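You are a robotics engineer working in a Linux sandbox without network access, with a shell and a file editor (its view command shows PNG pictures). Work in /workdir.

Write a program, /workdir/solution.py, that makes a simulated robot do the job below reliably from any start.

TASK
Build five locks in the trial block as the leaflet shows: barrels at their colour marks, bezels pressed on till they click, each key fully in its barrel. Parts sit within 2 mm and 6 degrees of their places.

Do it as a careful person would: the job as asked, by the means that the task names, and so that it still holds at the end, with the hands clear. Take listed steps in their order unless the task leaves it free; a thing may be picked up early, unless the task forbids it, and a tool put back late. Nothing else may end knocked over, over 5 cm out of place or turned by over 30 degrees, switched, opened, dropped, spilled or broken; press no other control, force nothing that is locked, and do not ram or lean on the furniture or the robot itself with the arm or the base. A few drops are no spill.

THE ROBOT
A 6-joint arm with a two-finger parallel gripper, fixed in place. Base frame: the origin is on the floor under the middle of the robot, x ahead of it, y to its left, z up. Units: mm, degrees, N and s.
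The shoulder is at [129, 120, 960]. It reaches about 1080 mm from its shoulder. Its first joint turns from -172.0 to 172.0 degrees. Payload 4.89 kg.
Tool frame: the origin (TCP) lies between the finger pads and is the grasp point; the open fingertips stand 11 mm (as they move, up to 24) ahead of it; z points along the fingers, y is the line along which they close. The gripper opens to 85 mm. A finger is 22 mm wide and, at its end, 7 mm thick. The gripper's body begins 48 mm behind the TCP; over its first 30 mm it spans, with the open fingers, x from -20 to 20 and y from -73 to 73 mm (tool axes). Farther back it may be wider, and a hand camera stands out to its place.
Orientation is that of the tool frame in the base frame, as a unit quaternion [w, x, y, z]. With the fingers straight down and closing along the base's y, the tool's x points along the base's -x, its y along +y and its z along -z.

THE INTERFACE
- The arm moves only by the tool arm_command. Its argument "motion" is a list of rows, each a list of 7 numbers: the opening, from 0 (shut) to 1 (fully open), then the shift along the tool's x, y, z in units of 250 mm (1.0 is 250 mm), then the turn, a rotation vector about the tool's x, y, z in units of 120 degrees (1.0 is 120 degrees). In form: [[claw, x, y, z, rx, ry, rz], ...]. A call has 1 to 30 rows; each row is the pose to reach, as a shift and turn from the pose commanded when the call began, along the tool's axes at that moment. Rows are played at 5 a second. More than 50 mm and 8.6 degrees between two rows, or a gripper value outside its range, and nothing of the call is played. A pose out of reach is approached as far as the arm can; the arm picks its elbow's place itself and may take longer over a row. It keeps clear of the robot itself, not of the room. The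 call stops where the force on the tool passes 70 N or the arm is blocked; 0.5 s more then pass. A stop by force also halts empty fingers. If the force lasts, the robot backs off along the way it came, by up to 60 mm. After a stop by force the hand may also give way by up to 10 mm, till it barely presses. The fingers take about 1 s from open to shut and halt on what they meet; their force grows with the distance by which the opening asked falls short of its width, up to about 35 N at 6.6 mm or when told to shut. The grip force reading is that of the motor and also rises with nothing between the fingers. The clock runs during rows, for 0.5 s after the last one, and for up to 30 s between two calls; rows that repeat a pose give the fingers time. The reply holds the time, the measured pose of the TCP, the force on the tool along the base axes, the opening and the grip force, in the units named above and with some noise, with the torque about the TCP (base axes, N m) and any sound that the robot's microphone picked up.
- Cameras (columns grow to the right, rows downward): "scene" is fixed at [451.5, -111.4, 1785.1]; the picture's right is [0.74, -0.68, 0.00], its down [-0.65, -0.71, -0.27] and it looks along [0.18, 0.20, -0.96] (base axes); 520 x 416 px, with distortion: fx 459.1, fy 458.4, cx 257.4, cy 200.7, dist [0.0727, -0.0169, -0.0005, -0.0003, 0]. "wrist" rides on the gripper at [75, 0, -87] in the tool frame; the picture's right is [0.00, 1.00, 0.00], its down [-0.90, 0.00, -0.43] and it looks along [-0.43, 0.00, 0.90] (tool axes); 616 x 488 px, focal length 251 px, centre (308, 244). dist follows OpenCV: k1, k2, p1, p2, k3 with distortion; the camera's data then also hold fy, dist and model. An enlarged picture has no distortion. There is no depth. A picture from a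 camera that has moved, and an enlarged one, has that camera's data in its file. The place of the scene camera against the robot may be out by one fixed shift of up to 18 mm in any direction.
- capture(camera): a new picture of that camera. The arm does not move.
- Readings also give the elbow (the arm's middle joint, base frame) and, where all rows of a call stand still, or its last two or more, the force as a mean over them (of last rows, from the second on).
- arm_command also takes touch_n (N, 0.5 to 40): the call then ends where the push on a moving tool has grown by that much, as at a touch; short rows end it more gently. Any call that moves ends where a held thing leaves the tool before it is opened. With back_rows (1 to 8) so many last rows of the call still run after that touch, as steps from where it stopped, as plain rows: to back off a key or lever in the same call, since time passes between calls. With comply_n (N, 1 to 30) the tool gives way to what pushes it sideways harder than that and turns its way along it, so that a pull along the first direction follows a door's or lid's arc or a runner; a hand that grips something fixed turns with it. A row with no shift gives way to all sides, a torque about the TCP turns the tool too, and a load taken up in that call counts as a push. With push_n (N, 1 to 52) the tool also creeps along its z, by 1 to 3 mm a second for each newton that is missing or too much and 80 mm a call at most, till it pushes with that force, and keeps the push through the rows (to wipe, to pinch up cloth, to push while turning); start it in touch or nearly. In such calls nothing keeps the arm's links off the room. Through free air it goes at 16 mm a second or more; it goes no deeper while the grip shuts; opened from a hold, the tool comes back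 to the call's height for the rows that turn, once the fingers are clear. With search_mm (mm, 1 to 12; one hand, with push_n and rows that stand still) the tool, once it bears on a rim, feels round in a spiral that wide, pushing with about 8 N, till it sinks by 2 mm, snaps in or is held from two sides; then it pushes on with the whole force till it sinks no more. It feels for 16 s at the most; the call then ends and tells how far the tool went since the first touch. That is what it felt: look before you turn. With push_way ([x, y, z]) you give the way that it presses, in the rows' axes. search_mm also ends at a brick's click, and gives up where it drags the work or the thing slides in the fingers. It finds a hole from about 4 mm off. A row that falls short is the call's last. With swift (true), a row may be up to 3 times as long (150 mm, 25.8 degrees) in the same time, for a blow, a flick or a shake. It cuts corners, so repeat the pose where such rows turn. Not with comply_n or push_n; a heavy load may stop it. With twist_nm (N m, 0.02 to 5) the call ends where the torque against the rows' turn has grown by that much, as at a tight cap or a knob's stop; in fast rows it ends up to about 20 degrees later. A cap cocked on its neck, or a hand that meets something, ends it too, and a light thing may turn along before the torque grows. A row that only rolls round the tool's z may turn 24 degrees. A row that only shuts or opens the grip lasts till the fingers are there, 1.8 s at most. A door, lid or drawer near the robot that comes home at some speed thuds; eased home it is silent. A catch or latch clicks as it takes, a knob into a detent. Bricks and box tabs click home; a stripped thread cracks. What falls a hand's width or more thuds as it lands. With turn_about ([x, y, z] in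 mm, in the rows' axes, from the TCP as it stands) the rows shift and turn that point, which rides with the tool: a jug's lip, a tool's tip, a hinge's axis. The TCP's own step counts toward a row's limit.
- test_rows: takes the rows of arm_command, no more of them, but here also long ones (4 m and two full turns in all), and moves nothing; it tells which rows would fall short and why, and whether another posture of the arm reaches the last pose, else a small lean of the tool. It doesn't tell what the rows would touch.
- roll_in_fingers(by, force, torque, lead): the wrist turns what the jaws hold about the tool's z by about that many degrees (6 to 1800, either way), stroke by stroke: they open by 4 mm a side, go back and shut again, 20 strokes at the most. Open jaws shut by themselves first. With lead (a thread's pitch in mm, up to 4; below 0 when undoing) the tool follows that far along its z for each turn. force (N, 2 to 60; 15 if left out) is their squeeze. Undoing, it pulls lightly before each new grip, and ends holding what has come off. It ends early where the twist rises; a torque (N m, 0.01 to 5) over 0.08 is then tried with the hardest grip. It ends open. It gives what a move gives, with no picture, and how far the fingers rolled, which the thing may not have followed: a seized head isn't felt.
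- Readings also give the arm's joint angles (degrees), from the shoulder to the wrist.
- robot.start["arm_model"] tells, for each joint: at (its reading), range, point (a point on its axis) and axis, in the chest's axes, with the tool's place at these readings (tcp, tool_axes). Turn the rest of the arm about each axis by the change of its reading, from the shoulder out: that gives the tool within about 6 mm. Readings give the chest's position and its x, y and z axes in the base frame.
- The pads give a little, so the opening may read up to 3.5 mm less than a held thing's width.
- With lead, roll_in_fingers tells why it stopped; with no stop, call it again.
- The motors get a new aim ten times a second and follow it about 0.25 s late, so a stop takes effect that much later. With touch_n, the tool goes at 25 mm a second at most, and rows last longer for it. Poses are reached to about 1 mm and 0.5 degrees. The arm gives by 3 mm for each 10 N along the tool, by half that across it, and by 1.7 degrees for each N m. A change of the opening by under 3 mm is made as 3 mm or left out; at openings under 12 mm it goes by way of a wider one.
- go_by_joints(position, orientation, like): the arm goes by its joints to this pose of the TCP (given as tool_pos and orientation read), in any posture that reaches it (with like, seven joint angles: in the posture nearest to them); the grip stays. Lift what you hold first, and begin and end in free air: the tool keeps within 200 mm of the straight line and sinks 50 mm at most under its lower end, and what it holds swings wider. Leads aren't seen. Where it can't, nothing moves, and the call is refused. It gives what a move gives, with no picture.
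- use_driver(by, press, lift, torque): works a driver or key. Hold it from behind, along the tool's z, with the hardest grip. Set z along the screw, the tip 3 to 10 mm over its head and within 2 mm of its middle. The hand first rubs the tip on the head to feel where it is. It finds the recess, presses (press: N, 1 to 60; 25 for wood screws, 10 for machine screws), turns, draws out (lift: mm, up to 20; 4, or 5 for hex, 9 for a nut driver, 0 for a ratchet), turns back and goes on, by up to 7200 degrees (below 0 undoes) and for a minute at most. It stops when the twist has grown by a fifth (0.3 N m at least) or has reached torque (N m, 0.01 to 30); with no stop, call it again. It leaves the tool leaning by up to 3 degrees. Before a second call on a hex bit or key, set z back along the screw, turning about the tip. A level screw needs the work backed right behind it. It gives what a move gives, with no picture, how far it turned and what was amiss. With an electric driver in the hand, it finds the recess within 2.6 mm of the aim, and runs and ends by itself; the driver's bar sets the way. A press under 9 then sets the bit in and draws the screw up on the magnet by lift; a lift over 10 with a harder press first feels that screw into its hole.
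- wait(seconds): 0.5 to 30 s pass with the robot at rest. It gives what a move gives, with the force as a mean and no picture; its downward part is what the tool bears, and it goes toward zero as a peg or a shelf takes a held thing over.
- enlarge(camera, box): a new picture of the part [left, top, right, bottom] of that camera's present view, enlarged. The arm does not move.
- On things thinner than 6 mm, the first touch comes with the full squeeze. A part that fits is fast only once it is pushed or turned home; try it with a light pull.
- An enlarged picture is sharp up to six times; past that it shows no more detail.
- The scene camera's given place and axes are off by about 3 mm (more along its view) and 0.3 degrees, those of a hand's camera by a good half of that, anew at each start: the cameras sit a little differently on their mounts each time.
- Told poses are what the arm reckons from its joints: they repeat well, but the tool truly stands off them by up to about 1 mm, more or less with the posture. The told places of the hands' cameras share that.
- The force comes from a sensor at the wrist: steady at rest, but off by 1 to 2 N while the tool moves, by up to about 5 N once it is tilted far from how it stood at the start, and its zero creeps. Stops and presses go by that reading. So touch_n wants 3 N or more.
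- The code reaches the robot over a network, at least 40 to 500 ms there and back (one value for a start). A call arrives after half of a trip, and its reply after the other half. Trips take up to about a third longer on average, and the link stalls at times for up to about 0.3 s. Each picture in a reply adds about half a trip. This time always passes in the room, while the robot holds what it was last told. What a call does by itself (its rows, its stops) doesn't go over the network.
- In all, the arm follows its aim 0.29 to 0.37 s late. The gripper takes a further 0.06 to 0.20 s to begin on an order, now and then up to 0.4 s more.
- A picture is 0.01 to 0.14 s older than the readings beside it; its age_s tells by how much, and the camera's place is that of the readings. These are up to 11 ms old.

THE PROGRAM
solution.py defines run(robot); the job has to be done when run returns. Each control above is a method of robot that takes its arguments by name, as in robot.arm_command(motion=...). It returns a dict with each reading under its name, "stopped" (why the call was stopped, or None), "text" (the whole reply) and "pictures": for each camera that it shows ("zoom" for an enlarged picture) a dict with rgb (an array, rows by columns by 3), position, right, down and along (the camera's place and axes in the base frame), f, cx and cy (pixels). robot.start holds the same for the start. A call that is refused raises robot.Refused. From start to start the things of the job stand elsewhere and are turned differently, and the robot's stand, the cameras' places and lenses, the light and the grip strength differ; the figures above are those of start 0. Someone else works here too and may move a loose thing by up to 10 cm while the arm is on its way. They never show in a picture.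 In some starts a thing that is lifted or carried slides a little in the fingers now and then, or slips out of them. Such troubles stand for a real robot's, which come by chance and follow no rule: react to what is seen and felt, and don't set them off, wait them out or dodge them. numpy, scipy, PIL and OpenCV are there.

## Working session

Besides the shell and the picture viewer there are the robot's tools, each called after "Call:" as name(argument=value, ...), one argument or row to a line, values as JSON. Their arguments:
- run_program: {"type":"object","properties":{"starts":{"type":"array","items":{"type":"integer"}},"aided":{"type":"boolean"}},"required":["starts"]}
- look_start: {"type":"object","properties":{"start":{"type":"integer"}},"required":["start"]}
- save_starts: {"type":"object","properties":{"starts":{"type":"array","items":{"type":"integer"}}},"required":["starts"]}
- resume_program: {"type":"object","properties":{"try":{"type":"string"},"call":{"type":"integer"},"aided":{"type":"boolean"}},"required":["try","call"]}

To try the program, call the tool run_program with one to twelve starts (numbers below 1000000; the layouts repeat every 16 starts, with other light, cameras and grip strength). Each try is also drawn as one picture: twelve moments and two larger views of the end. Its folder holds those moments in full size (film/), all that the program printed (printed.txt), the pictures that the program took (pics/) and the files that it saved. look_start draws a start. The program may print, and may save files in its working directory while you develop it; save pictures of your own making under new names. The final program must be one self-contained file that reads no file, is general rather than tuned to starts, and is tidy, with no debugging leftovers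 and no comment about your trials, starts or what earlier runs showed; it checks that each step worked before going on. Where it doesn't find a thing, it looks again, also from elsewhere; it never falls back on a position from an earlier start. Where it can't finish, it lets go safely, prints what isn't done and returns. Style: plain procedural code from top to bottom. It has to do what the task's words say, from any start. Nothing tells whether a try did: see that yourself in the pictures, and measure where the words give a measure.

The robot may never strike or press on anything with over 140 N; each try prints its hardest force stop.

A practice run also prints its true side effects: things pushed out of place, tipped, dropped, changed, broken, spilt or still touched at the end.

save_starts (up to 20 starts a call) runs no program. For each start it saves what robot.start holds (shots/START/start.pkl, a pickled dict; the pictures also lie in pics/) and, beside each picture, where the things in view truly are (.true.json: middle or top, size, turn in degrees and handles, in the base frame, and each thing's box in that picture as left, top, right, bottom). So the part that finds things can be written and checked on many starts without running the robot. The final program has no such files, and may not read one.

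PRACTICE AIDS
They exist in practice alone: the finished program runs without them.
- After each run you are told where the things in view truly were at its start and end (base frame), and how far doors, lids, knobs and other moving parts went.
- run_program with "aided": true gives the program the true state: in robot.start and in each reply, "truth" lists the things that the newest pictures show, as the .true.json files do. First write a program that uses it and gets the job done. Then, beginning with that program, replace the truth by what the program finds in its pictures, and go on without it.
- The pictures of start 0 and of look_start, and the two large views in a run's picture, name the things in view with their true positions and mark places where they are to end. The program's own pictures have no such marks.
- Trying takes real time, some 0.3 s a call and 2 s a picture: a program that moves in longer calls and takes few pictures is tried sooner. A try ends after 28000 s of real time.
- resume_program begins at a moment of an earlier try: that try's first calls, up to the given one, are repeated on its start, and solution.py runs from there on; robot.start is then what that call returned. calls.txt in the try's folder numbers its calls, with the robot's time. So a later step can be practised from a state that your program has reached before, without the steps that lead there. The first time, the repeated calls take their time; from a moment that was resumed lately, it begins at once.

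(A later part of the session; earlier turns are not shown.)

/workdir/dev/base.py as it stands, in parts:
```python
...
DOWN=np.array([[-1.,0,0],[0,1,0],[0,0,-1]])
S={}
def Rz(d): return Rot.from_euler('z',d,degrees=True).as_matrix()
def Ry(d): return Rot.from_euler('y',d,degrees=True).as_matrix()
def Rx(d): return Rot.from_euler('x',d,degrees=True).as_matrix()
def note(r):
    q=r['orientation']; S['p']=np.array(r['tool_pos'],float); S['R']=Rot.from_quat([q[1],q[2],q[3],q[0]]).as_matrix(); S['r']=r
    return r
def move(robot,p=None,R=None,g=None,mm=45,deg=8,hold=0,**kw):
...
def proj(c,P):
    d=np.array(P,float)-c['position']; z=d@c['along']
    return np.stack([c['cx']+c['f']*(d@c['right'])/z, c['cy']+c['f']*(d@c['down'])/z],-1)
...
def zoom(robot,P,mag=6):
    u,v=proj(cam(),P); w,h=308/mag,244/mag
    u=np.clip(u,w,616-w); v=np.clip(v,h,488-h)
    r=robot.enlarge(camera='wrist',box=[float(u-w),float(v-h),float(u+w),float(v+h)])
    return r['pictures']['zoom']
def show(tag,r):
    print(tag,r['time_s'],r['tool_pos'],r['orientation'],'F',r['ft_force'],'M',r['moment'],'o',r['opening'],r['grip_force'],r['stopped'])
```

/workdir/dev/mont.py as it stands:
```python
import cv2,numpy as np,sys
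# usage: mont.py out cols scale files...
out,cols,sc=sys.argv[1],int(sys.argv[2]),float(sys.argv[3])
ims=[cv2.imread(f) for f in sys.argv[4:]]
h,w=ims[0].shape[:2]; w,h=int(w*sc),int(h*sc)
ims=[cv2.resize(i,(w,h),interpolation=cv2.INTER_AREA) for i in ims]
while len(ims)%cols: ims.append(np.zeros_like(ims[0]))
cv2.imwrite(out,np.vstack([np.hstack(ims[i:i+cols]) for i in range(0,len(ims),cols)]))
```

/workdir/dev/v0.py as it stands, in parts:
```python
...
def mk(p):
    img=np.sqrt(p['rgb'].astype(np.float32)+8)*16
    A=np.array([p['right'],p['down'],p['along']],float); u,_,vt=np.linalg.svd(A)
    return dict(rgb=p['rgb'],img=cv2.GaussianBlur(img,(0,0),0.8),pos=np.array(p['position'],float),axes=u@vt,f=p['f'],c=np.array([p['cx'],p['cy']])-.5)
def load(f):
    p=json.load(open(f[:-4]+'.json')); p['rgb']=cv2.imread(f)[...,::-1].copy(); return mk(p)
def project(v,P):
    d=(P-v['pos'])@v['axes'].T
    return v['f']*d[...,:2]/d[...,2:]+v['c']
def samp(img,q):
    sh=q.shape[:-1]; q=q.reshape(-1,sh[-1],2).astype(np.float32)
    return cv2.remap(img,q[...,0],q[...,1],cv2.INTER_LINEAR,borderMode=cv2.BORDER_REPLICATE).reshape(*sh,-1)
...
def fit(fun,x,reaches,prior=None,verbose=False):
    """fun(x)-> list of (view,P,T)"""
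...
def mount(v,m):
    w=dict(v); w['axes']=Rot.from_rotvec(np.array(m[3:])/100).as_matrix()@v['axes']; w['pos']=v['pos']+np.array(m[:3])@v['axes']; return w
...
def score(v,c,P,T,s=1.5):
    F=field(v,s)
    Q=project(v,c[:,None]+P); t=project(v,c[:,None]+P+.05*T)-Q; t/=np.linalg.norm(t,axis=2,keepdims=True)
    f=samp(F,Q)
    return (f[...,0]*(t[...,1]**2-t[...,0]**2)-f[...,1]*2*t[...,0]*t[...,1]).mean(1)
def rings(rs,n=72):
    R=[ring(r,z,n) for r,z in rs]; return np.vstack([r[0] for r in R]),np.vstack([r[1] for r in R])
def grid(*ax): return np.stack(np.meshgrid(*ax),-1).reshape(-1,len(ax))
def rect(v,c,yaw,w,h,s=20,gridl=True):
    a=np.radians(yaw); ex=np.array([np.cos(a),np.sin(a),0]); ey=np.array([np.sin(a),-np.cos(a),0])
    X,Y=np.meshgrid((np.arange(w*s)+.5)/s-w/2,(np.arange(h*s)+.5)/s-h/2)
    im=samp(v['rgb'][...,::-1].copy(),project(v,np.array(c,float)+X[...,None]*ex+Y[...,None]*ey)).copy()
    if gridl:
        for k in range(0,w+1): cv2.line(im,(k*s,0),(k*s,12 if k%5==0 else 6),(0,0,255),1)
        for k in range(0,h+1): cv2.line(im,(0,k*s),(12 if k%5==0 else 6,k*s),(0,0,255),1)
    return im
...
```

View /workdir/pics/a.png

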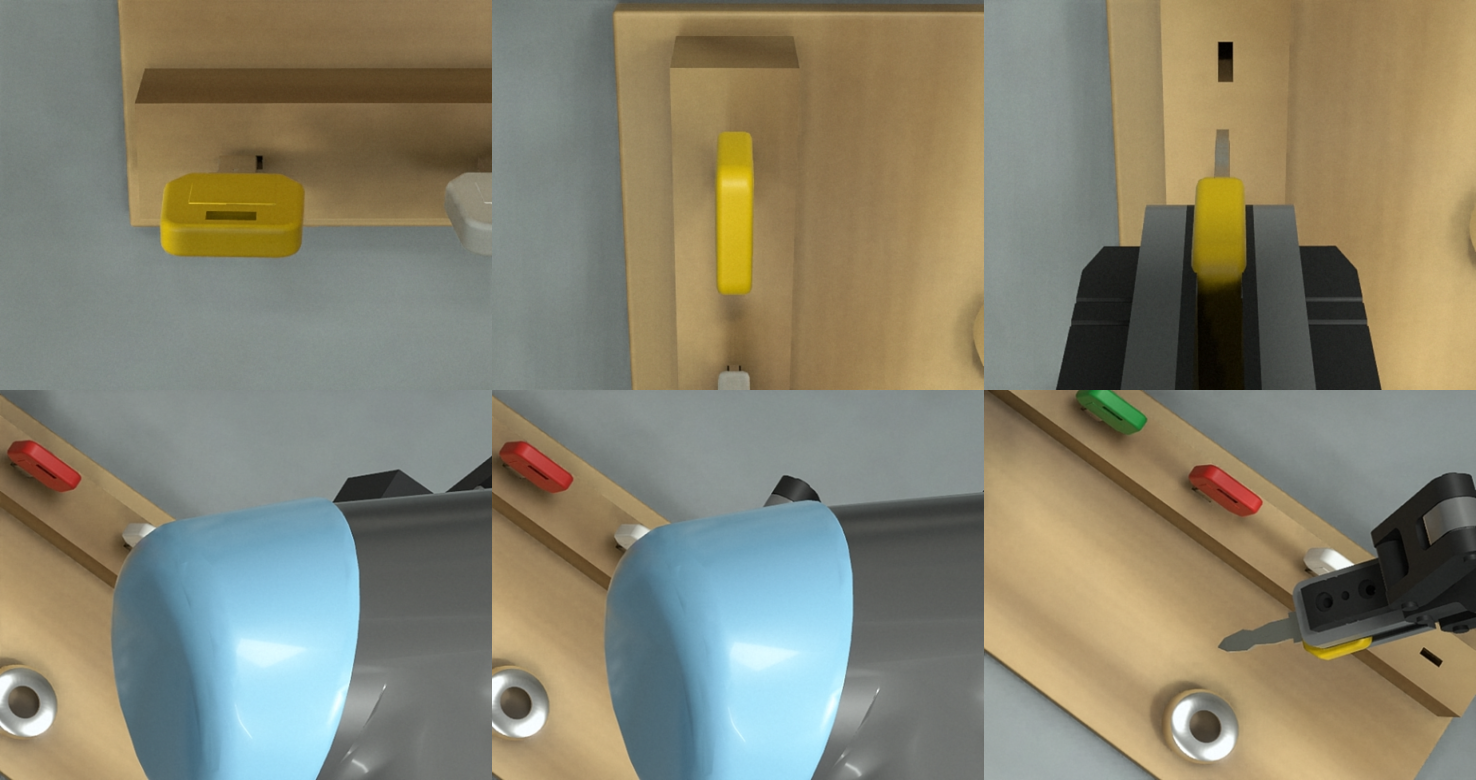

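Call:
run_program(
  starts=[0],
)

```text
start 0: the program ran to its end; ended at 158 s after 97 calls; force stops 0; side effects: none; picture: runs/007_start0/film.png
truly, at the start (base frame, mm): lock housing middle [723.0, -56.0, 750.0], turned -171.0 degrees; red barrel middle [579.0, 40.0, 756.0], turned 59.0 degrees; lock housing middle [753.0, 167.0, 752.0], turned 24.0 degrees; yellow barrel middle [694.0, 264.0, 756.0], turned 95.0 degrees; lock housing middle [551.0, 124.0, 752.0], turned -27.0 degrees; green barrel middle [668.0, -79.0, 756.0], turned 12.0 degrees; lock housing middle [709.0, -85.0, 752.0], turned 75.0 degrees; blue barrel middle [654.0, 108.0, 764.0], turned -16.0 degrees; lock housing middle [599.0, 248.0, 752.0], turned 122.0 degrees; white barrel middle [583.0, 125.0, 747.0], turned 85.0 degrees; chrome bezel middle [605.0, -57.0, 745.0], turned -122.0 degrees; red trial key middle [731.0, -262.0, 776.0], turned -80.0 degrees; chrome bezel middle [660.0, -198.0, 753.0], turned -44.0 degrees; yellow trial key middle [749.0, -360.0, 776.0], turned -80.0 degrees; chrome bezel middle [591.0, -237.0, 745.0], turned 153.0 degrees; green trial key middle [723.0, -213.0, 776.0], turned -80.0 degrees
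truly, at the end (base frame, mm): lock housing middle [723.0, -56.0, 750.0], turned -171.0 degrees; red barrel middle [579.0, 40.0, 756.0], turned 59.0 degrees; lock housing middle [753.0, 167.0, 752.0], turned 24.0 degrees; yellow barrel middle [694.0, 264.0, 756.0], turned 95.0 degrees; lock housing middle [551.0, 124.0, 752.0], turned -27.0 degrees; green barrel middle [668.0, -79.0, 756.0], turned 12.0 degrees; lock housing middle [709.0, -85.0, 752.0], turned 75.0 degrees; blue barrel middle [654.0, 108.0, 764.0], turned -16.0 degrees; lock housing middle [599.0, 248.0, 752.0], turned 122.0 degrees; white barrel middle [583.0, 125.0, 747.0], turned 85.0 degrees; red trial key middle [731.0, -262.0, 776.0], turned -80.0 degrees; chrome bezel middle [660.0, -198.0, 753.0], turned -44.0 degrees; yellow trial key middle [749.0, -360.0, 776.0], turned -80.0 degrees; chrome bezel middle [591.0, -237.0, 745.0], turned 153.0 degrees; green trial key middle [723.0, -213.0, 776.0], turned -80.0 degrees; chrome bezel middle [671.0, -322.0, 753.0], turned -80.0 degrees
fast [[-0.6, 0.0, 0.2], [0.1, 0.1, 0.0], [-0.4, -0.3, -0.3], [-0.5, -0.5, 0.2], [0.0, 0.3, 0.1], [-0.3, -0.5, -0.1]]
hold3 [[-0.7, -0.2, -0.1], [-0.4, 0.1, 0.4], [-0.2, -0.8, -0.3], [-0.4, -0.9, -0.2], [0.3, -0.1, 0.3], [-0.2, -0.8, 0.4]]
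rows5 [[-0.3, 0.1, -0.3], [0.1, -0.7, 0.0], [-0.4, 0.0, -0.1], [-0.2, -0.1, 0.4], [-0.0, 0.0, -0.3], [-0.5, -0.3, 0.1]]
rows12 [[-0.3, -0.5, 0.3], [-0.0, 0.2, 0.2], [0.2, -0.3, 0.2], [-0.2, 0.1, 0.1], [-0.5, 0.2, 0.0], [-0.3, 0.2, 0.1]]
rows25 [[-0.9, -0.2, 0.5], [-0.6, 0.1, 0.3], [-0.1, -0.2, 0.5], [-0.2, -0.5, 0.3], [-0.3, -0.5, -0.3], [-0.9, 0.2, 0.2]]
touch1 [[-0.6, 0.5, 0.0], [0.1, -0.2, -0.2], [-0.8, 0.1, 0.2], [0.1, -0.4, 0.0], [-0.5, -0.3, -0.3], [-0.5, 0.1, 0.1]]
touch5 [[-0.0, 0.1, -0.1], [-0.7, -0.1, 0.4], [-0.2, -0.3, 0.1], [-0.2, -0.4, 0.0], [-0.4, -0.1, 0.2], [0.2, -0.2, 0.3]]
touch12 [[-0.4, -0.2, 0.2], [-0.4, -0.3, 0.5], [-0.1, -0.5, -0.1], [-0.4, -0.3, 0.2], [-0.6, 0.1, -0.2], [-0.3, -0.3, 0.2]]
fast mean [-0.27, -0.15, 0.02, 0.0, 0.06, 0.0] sd [0.24, 0.33, 0.18, 0.0, 0.06, 0.0]
hold3 mean [-0.25, -0.44, 0.08, 0.0, 0.0, 0.0] sd [0.29, 0.4, 0.29, 0.0, 0.0, 0.0]
rows5 mean [-0.22, -0.17, -0.03, 0.0, 0.02, 0.0] sd [0.19, 0.27, 0.24, 0.0, 0.04, 0.0]
rows12 mean [-0.19, -0.02, 0.15, 0.0, 0.0, 0.0] sd [0.24, 0.29, 0.1, 0.0, 0.0, 0.0]
rows25 mean [-0.5, -0.17, 0.25, 0.0, 0.0, 0.0] sd [0.31, 0.26, 0.27, 0.0, 0.0, 0.0]
touch1 mean [-0.37, -0.05, -0.03, 0.0, 0.02, 0.0] sd [0.34, 0.29, 0.17, 0.0, 0.04, 0.0]
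touch5 mean [-0.2, -0.17, 0.15, 0.0, 0.0, 0.0] sd [0.27, 0.16, 0.17, 0.0, 0.0, 0.0]
touch12 mean [-0.38, -0.25, 0.13, 0.0, 0.0, 0.0] sd [0.17, 0.16, 0.23, 0.0, 0.0, 0.0]
```

```bash
cd /workdir; cat dev/base.py > solution.py; cat >> solution.py <<'EOF'
LOG=[]
def keep(tag,z):
    LOG.append(dict(tag=tag,pic=z,r={k:v for k,v in S['r'].items() if k not in('pictures','text')}))
def zt(robot,Pt,mag,tag):
    keep(tag,zoom(robot,S['p']+S['R']@np.array(Pt,float),mag))
def step(robot,d,w=(0,0,0),n=1,**kw):
    return note(robot.arm_command(motion=[[S['g']/85,*[v/250 for v in d],*[v/120 for v in w]]]*n,**kw))
def present(robot,R,ahead):
    c=robot.start['pictures']['scene']
    move(robot,S['p']+[0,0,150]); move(robot,[620,-150,1150],DOWN); move(robot,[600,-100,1350],R,hold=2)
    u,v=proj(c,S['p']+S['R']@[0,0,ahead])
    keep('scene',robot.enlarge(camera='scene',box=[u-43,v-35,u+43,v+35])['pictures']['zoom'])
    move(robot,[620,-150,1150],DOWN)
def run(robot):
    note(robot.start); S['g']=85
    r=move(robot,[700,-300,930],DOWN); show('arrive',r)
    for k in range(3): show('push',step(robot,[0,0,0],n=2,push_n=5))
    K=np.array([749,-360,790.])
    move(robot,K+[0,0,60],Rz(100)@DOWN,g=20,hold=3)
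    move(robot,K+[0,0,28],mm=10,hold=1); move(robot,g=0,hold=5)
    move(robot,K+[0,0,70],mm=10,hold=1)
    zt(robot,[0,0,40],6,'heldkey')
    present(robot,Rz(-30)@DOWN@Rx(-80),35)
    move(robot,[650,-450,830],Rz(0)@DOWN@Rx(0)); 
    move(robot,[650,-450,792],Rz(0)@DOWN@Rx(35),mm=10); move(robot,g=40,hold=4); move(robot,S['p']+[0,0,60],g=85)
    move(robot,[725,-450,830],DOWN,hold=2); keep('lyingkey',zoom(robot,[650,-450,743],3))
    for K,z,g in (([591,-237,749.],742,45),([599,248,764.],756,40)):
        K=np.array(K)
        move(robot,[*K[:2],860],DOWN,g=85)
        move(robot,K+[-40,0,50],DOWN@Ry(-20),hold=1); keep('side',zoom(robot,K-[0,0,4],6))
        move(robot,K+[0,0,50],DOWN,g=g,hold=2); keep('top',zoom(robot,K-[0,0,4],6))
        move(robot,[*K[:2],z+23.7],mm=10); show('grip',move(robot,g=0,hold=5))
        move(robot,K+[0,0,70],mm=20,hold=1); zt(robot,[0,0,25],6,'held')
        present(robot,Rz(-30)@DOWN@Rx(-150),22)
        move(robot,[*K[:2],860],DOWN); move(robot,[*K[:2],z+24.2],mm=15); move(robot,g=g,hold=3); move(robot,[*K[:2],860])
    pickle.dump(LOG,open('log.pkl','wb'))
EOF
```

```text
(no output)
```

Call:
run_program(
  starts=[0],
)

```text
start 0: the program ran to its end; ended at 110 s after 56 calls; force stops 0; side effects: none; picture: runs/008_start0/film.png
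truly, at the start (base frame, mm): lock housing middle [723.0, -56.0, 750.0], turned -171.0 degrees; red barrel middle [579.0, 40.0, 756.0], turned 59.0 degrees; lock housing middle [753.0, 167.0, 752.0], turned 24.0 degrees; yellow barrel middle [694.0, 264.0, 756.0], turned 95.0 degrees; lock housing middle [551.0, 124.0, 752.0], turned -27.0 degrees; green barrel middle [668.0, -79.0, 756.0], turned 12.0 degrees; lock housing middle [709.0, -85.0, 752.0], turned 75.0 degrees; blue barrel middle [654.0, 108.0, 764.0], turned -16.0 degrees; lock housing middle [599.0, 248.0, 752.0], turned 122.0 degrees; white barrel middle [583.0, 125.0, 747.0], turned 85.0 degrees; chrome bezel middle [605.0, -57.0, 745.0], turned -122.0 degrees; red trial key middle [731.0, -262.0, 776.0], turned -80.0 degrees; chrome bezel middle [660.0, -198.0, 753.0], turned -44.0 degrees; yellow trial key middle [749.0, -360.0, 776.0], turned -80.0 degrees; chrome bezel middle [591.0, -237.0, 745.0], turned 153.0 degrees; green trial key middle [723.0, -213.0, 776.0], turned -80.0 degrees
truly, at the end (base frame, mm): lock housing middle [723.0, -56.0, 750.0], turned -171.0 degrees; red barrel middle [579.0, 40.0, 756.0], turned 59.0 degrees; lock housing middle [753.0, 167.0, 752.0], turned 24.0 degrees; yellow barrel middle [694.0, 264.0, 756.0], turned 95.0 degrees; lock housing middle [551.0, 124.0, 752.0], turned -27.0 degrees; green barrel middle [668.0, -79.0, 756.0], turned 12.0 degrees; lock housing middle [709.0, -85.0, 752.0], turned 75.0 degrees; blue barrel middle [654.0, 108.0, 764.0], turned -16.0 degrees; lock housing middle [597.0, 248.0, 752.0], turned 116.0 degrees; white barrel middle [583.0, 125.0, 747.0], turned 85.0 degrees; chrome bezel middle [605.0, -57.0, 745.0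], turned -122.0 degrees; red trial key middle [731.0, -262.0, 776.0], turned -80.0 degrees; chrome bezel middle [660.0, -198.0, 753.0], turned -44.0 degrees; yellow trial key middle [649.0, -467.0, 743.0], turned -162.0 degrees; chrome bezel middle [589.0, -237.0, 745.0], turned 158.0 degrees; green trial key middle [723.0, -213.0, 776.0], turned -80.0 degrees
arrive 2.1 [699.2, -300.2, 929.7] [-0.002, 0.0, 1.0, 0.002] F [0.0, 0.0, 0.3] M [0.0, 0.0, -0.01] o 85.1 0.0 None
push 3.2 [699.6, -300.3, 925.7] [0.0, 0.0, 1.0, 0.0] F [0.1, 0.1, 0.6] M [0.0, -0.01, 0.0] o 85.1 0.2 None
push 4.2 [699.5, -300.1, 922.6] [0.0, 0.0, 1.0, 0.0] F [0.0, -0.2, 0.5] M [0.03, -0.01, -0.02] o 85.1 0.0 None
push 5.3 [699.7, -300.3, 918.4] [0.0, 0.0, 1.0, 0.0] F [0.0, -0.4, 0.6] M [0.06, -0.02, 0.0] o 85.1 0.1 None
grip 50.4 [591.1, -236.9, 767.3] [-0.002, -0.001, 1.0, -0.001] F [-0.4, 0.8, 4.9] M [0.05, 0.03, 0.0] o 25.2 34.5 None
grip 84.8 [599.9, 247.8, 779.6] [0.001, 0.0, 1.0, -0.002] F [0.0, 0.2, 0.9] M [-0.03, -0.01, 0.0] o 22.1 35.0 None
```

```bash
cd /workdir; python3 dev/mont.py pics/a.png 4 0.8 $(ls runs/008_start0/pics/*zoom.png)
```

```text
(no output)
```

View /workdir/pics/a.png

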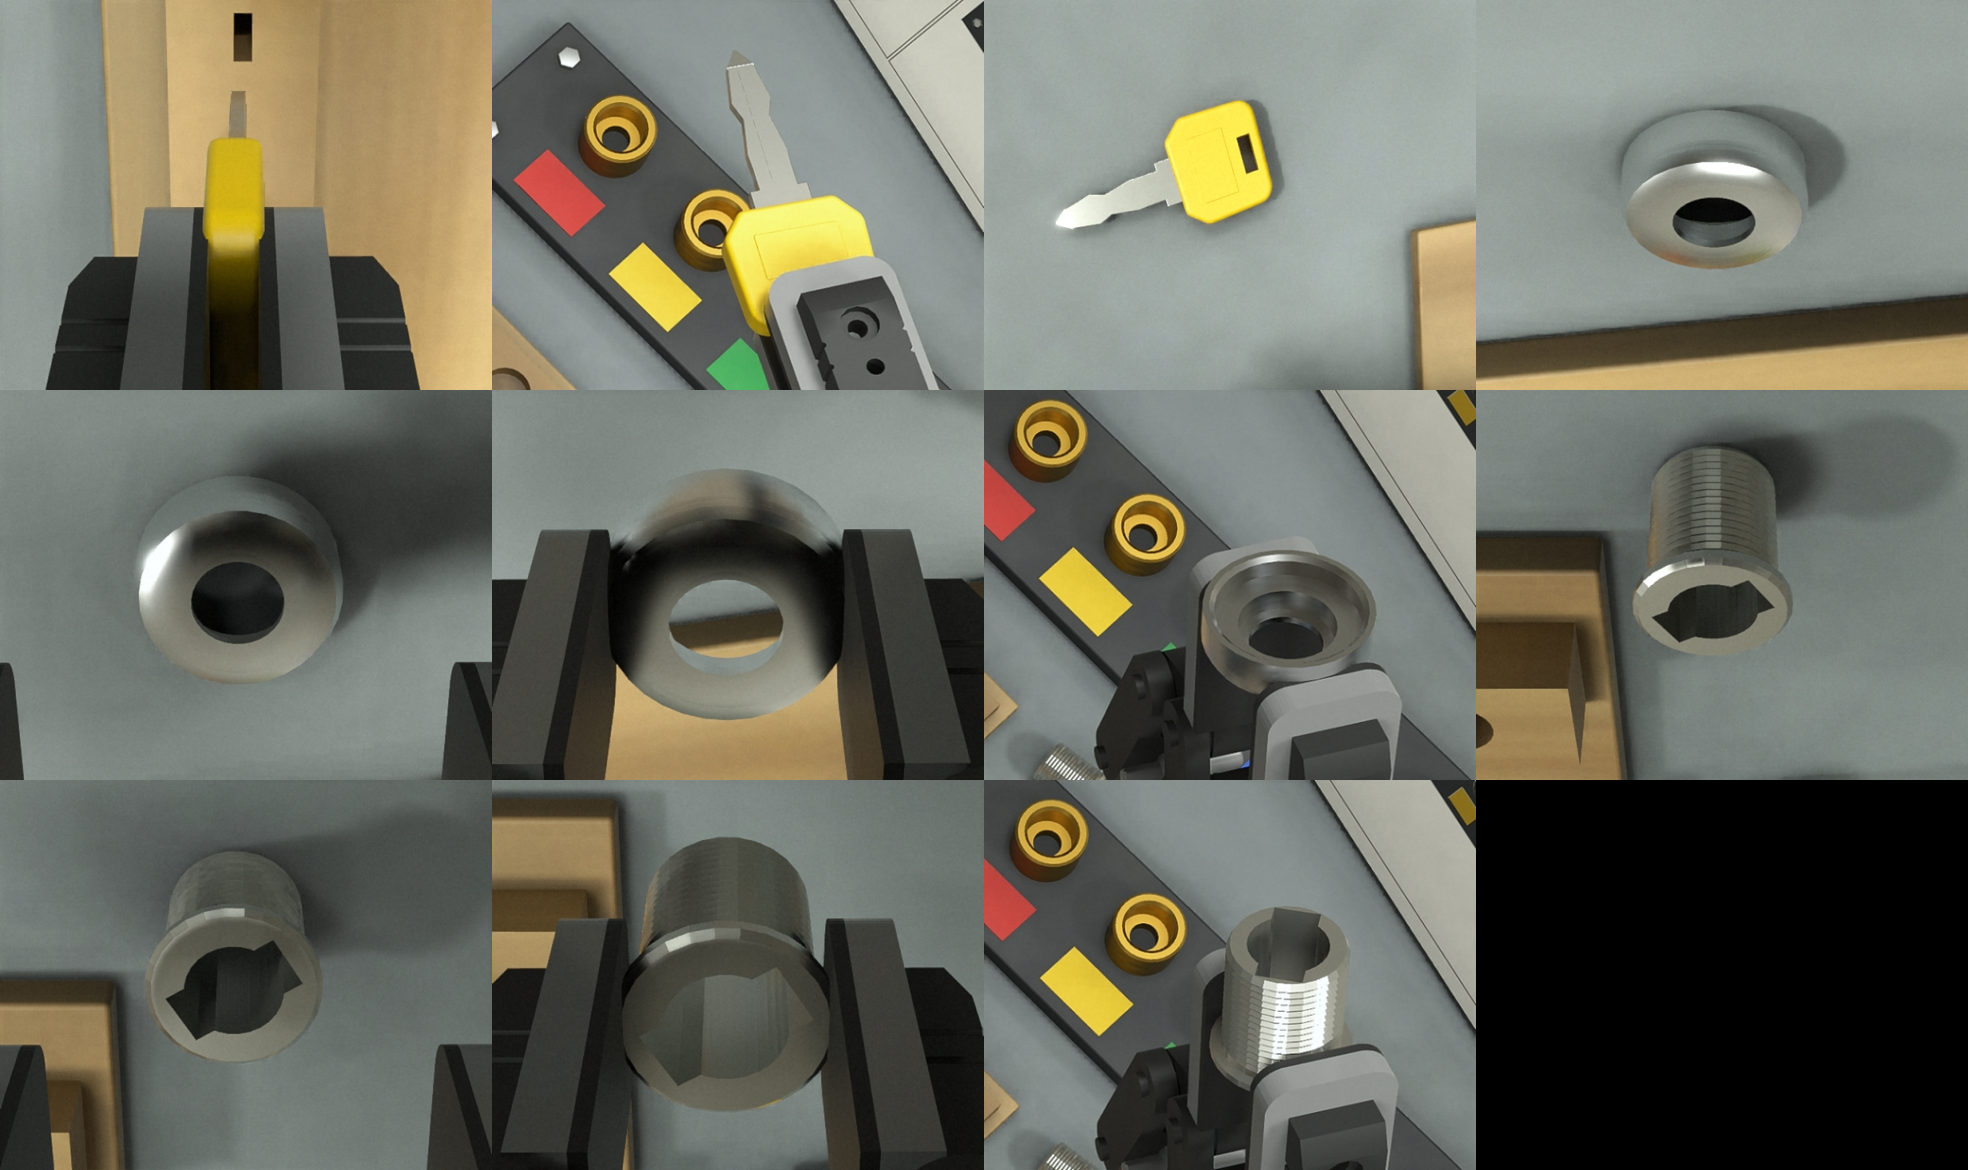

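```bash
cd /workdir; cat > dev/t3.py <<'EOF'
import sys; sys.path.insert(0,'dev')
from v0 import *
L5=pickle.load(open('runs/005_start0/log.pkl','rb')); L8=pickle.load(open('runs/008_start0/log.pkl','rb'))
V=[mk(e['pic']) for e in L5 if e['tag'].startswith('sock')][:5]
H=[load(f) for f in sorted(glob.glob('runs/003_start0/pics/*zoom.png'))]
V.append(H[7])
H2=[mk(e['pic']) for e in L8][7:9]
def outline():
    a=np.radians(np.r_[np.linspace(40,140,14),np.linspace(220,320,14)])
    P=[np.c_[6.5*np.cos(a),6.5*np.sin(a),0*a]];T=[np.c_[-np.sin(a),np.cos(a),0*a]]
    for s in(1,-1):
        y=np.linspace(-3,3,7); P.append(np.c_[0*y+8.2*s,y,0*y]);T.append(np.tile([0,1,0],(7,1)))
        for u in (1,-1):
            x=np.linspace(6,7.7,3); P.append(np.c_[x*s,0*x+3.65*u,0*x]);T.append(np.tile([1,0,0],(3,1)))
    return np.vstack(P),np.vstack(T)
OP,OT=outline()
Rz=lambda d:Rot.from_euler('z',d,degrees=True).as_matrix()
def init(views,c,P,T,m):
    g=grid(*[np.arange(k-2,k+2,.2) for k in c]); s=sum(score(mount(v,m),g,P,T) for v in views); return g[s.argmax()],s.max()/len(views)
m=np.array([1.13,.97+.43*3.3,-2.23+.9*3.3,.63,-.11,.03]); m[1]=.97-.43*3.3
c1,s=init(H[:2],[709,-85,764],OP@Rz(75).T,OT@Rz(75).T,m); print(c1,s)
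c2,s=init(H2,[599,248,764],OP@Rz(122).T,OT@Rz(122).T,m); print(c2,s)
def fun(x):
    P,T=rings([(x[9],0),(x[10],0),(x[11],x[12])])
    o=[(mount(v,x[3:9]),P+x[:3],T) for v in V]
    for vs,(cx,cy,a) in ((H[:2],x[13:16]),(H2,x[16:19])):
        P,T=rings([(x[19],0)]); P=np.vstack([P,OP*[x[20],x[21],1]]); T=np.vstack([T,OT])
        o+=[(mount(v,x[3:9]),P@Rz(a).T+[cx,cy,764],T@Rz(a).T) for v in vs]
    return o
x,rms,fr=fit(fun,[814.9,-59.3,776.5,*m,13.94,11.29,9.89,-1.48,*c1[:2],75,*c2[:2],122,10.9,1,1],[6,5,4,3,3,2,2],prior=[0,0,0,1,1,1,25,25,25]+[0]*13); print(x,rms,fr)
m=x[3:9]; A0=np.array([[0,1,0],[-.9036,0,-.4285],[-.4285,0,.9036]]); print('offset in tool',m[:3]@A0)
np.save('dev/m0.npy',m)
W=[mount(mk(e['pic']),m) for e in L8]
ims=[rect(W[2],[649,-467,744],-72,64,32,s=16)]
# fingers rectified on x=11 plane
for e in (L5[5],L5[4]):
    v=mount(mk(e['pic']),m); v0=mk(e['pic']); R=v0['axes'].T@A0; p=v0['pos']-R@[75,0,-87.4]
    Y,Z=np.meshgrid((np.arange(512)+.5)/10-25.6,30-(np.arange(512)+.5)/10)
    im=samp(v['rgb'][...,::-1].copy(),project(v,np.dstack([0*Y+11,Y,Z])@R.T+p)); im=np.clip(im*2.,0,255).astype(np.uint8)
    prof=im.mean(2); 
    from scipy.signal import find_peaks
    for z in (20,0): 
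        g=abs(np.gradient(prof[int((30-z)*10)-8:int((30-z)*10)+8].mean(0))); print(e['tag'],'z',z,Y[0,find_peaks(g,height=2.5)[0]])
    y0=4 if e is L5[5] else 11.4
    g=abs(np.gradient(prof[:,int((y0+25.6)*10)-8:int((y0+25.6)*10)+8].mean(1))); print('  vertical',Z[find_peaks(g,height=2.5)[0],0])
    ims.append(im)
cv2.imwrite('pics/a.png',np.vstack([ims[0],np.hstack(ims[1:])]))
EOF
python3 dev/t3.py
```

```text
[710.  -84.2 765.6] 0.624928847637164
[599.4 248.6 765.8] 0.9840967231662912
[814.92 -59.38 774.16   1.11  -1.     2.12   0.34  -0.12  -0.07  13.99  11.33   9.93  -1.5  709.23 -84.29  74.9  598.66 248.24 122.4   11.08   0.99   0.9 ] 0.43689997874599507 0.6250799
offset in tool [-0.01  1.11  2.34]
f0 z 20 [-5.55 -0.95  0.65  0.95  5.65]
f0 z 0 [-11.65 -11.15 -10.35  -5.55  -0.85   0.65   5.75   8.65  12.05  19.25]
  vertical [ 19.45 -14.25 -15.15 -15.45 -15.95]
f15 z 20 [-13.95  -8.95  -7.25   3.85   4.05   4.25   7.35   9.05  13.95]
f15 z 0 [-19.65 -13.95 -13.25  -9.35  -8.95  -7.35  -6.15  -5.65   5.45   6.15   7.55   9.05  14.15  19.95]
  vertical [ 19.95  19.15 -13.85 -15.45 -15.75 -16.15 -16.75]
```

View /workdir/pics/a.png

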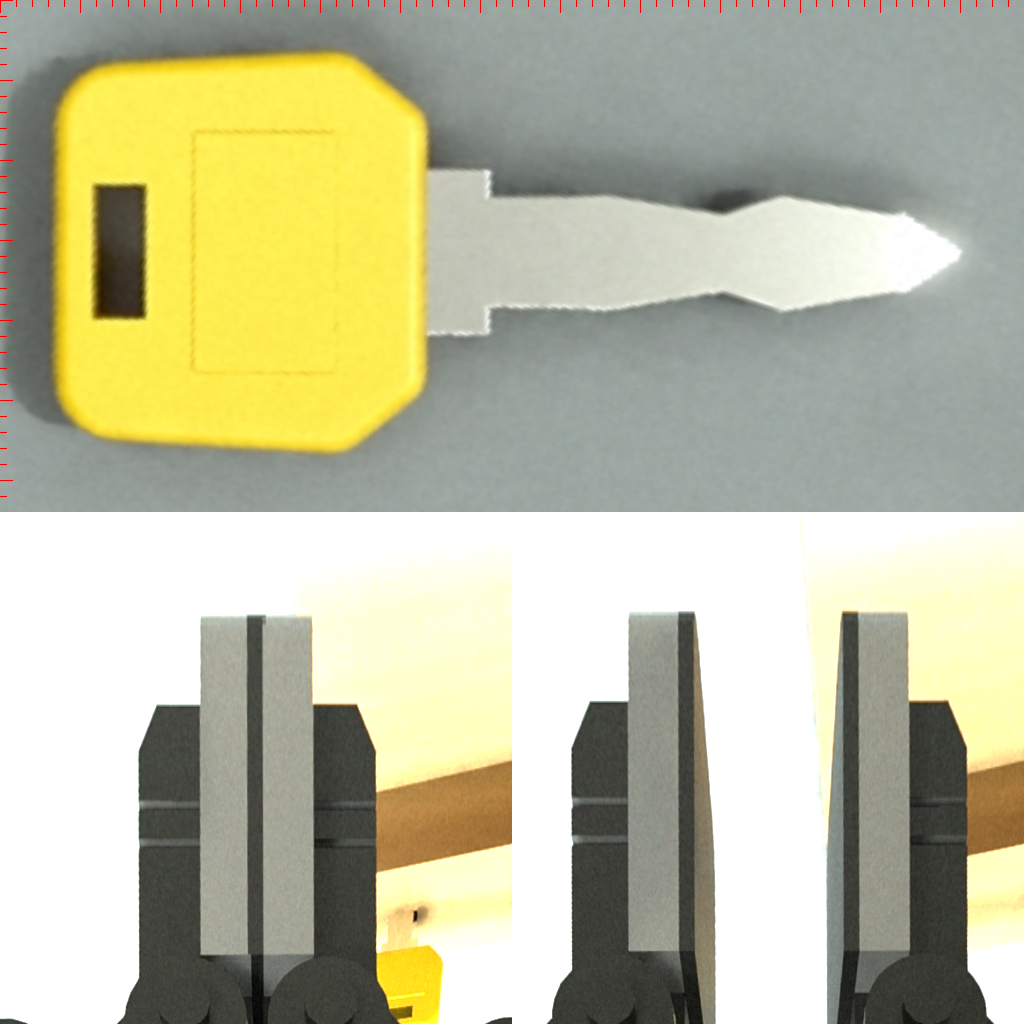

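```bash
cd /workdir; cat > dev/t4.py <<'EOF'
import sys; sys.path.insert(0,'dev')
from v0 import *
L5=[e for e in pickle.load(open('runs/005_start0/log.pkl','rb')) if e['tag'].startswith('sock')]
A0=np.array([[0,1,0],[-.9036,0,-.4285],[-.4285,0,.9036]]); m=np.load('dev/m0.npy')
P,T=rings([(14,0),(11.33,0),(9.93,-1.5)])
for mode in ('cam','toolpos','toolall'):
    V=[]
    for e in L5[:5]:
        v=mk(e['pic']); q=e['r']['orientation']; R=Rot.from_quat([q[1],q[2],q[3],q[0]]).as_matrix()
        if mode=='toolall': v['axes']=A0@R.T
        if mode!='cam': v['pos']=np.array(e['r']['tool_pos'])+v['axes'].T@A0@[75,0,-87.4]
        V.append(v)
    C=[]
    for v in V:
        w=mount(v,m); g=grid(np.arange(812,818,.2),np.arange(-62,-56,.2),[774.1]); c=g[score(w,g,P,T).argmax()]
        x,rms,fr=fit(lambda x:[(w,P+x,T)],c,[4,3,2,2]); C.append(x); 
    print(mode); print(np.array(C).T)
EOF
python3 dev/t4.py
```

```text
cam
[[814.89 814.6  814.94 814.95 814.99]
 [-59.48 -59.21 -59.38 -59.34 -59.49]
 [774.04 774.13 774.02 774.17 774.3 ]]
toolpos
[[814.4  814.56 814.6  814.86 814.98]
 [-59.91 -60.15 -60.25 -60.15 -60.06]
 [774.09 774.23 774.32 774.05 774.01]]
toolall
[[814.55 814.6  814.58 814.92 815.01]
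 [-59.87 -60.11 -60.24 -60.32 -60.25]
 [774.   774.23 774.32 774.07 774.05]]
```

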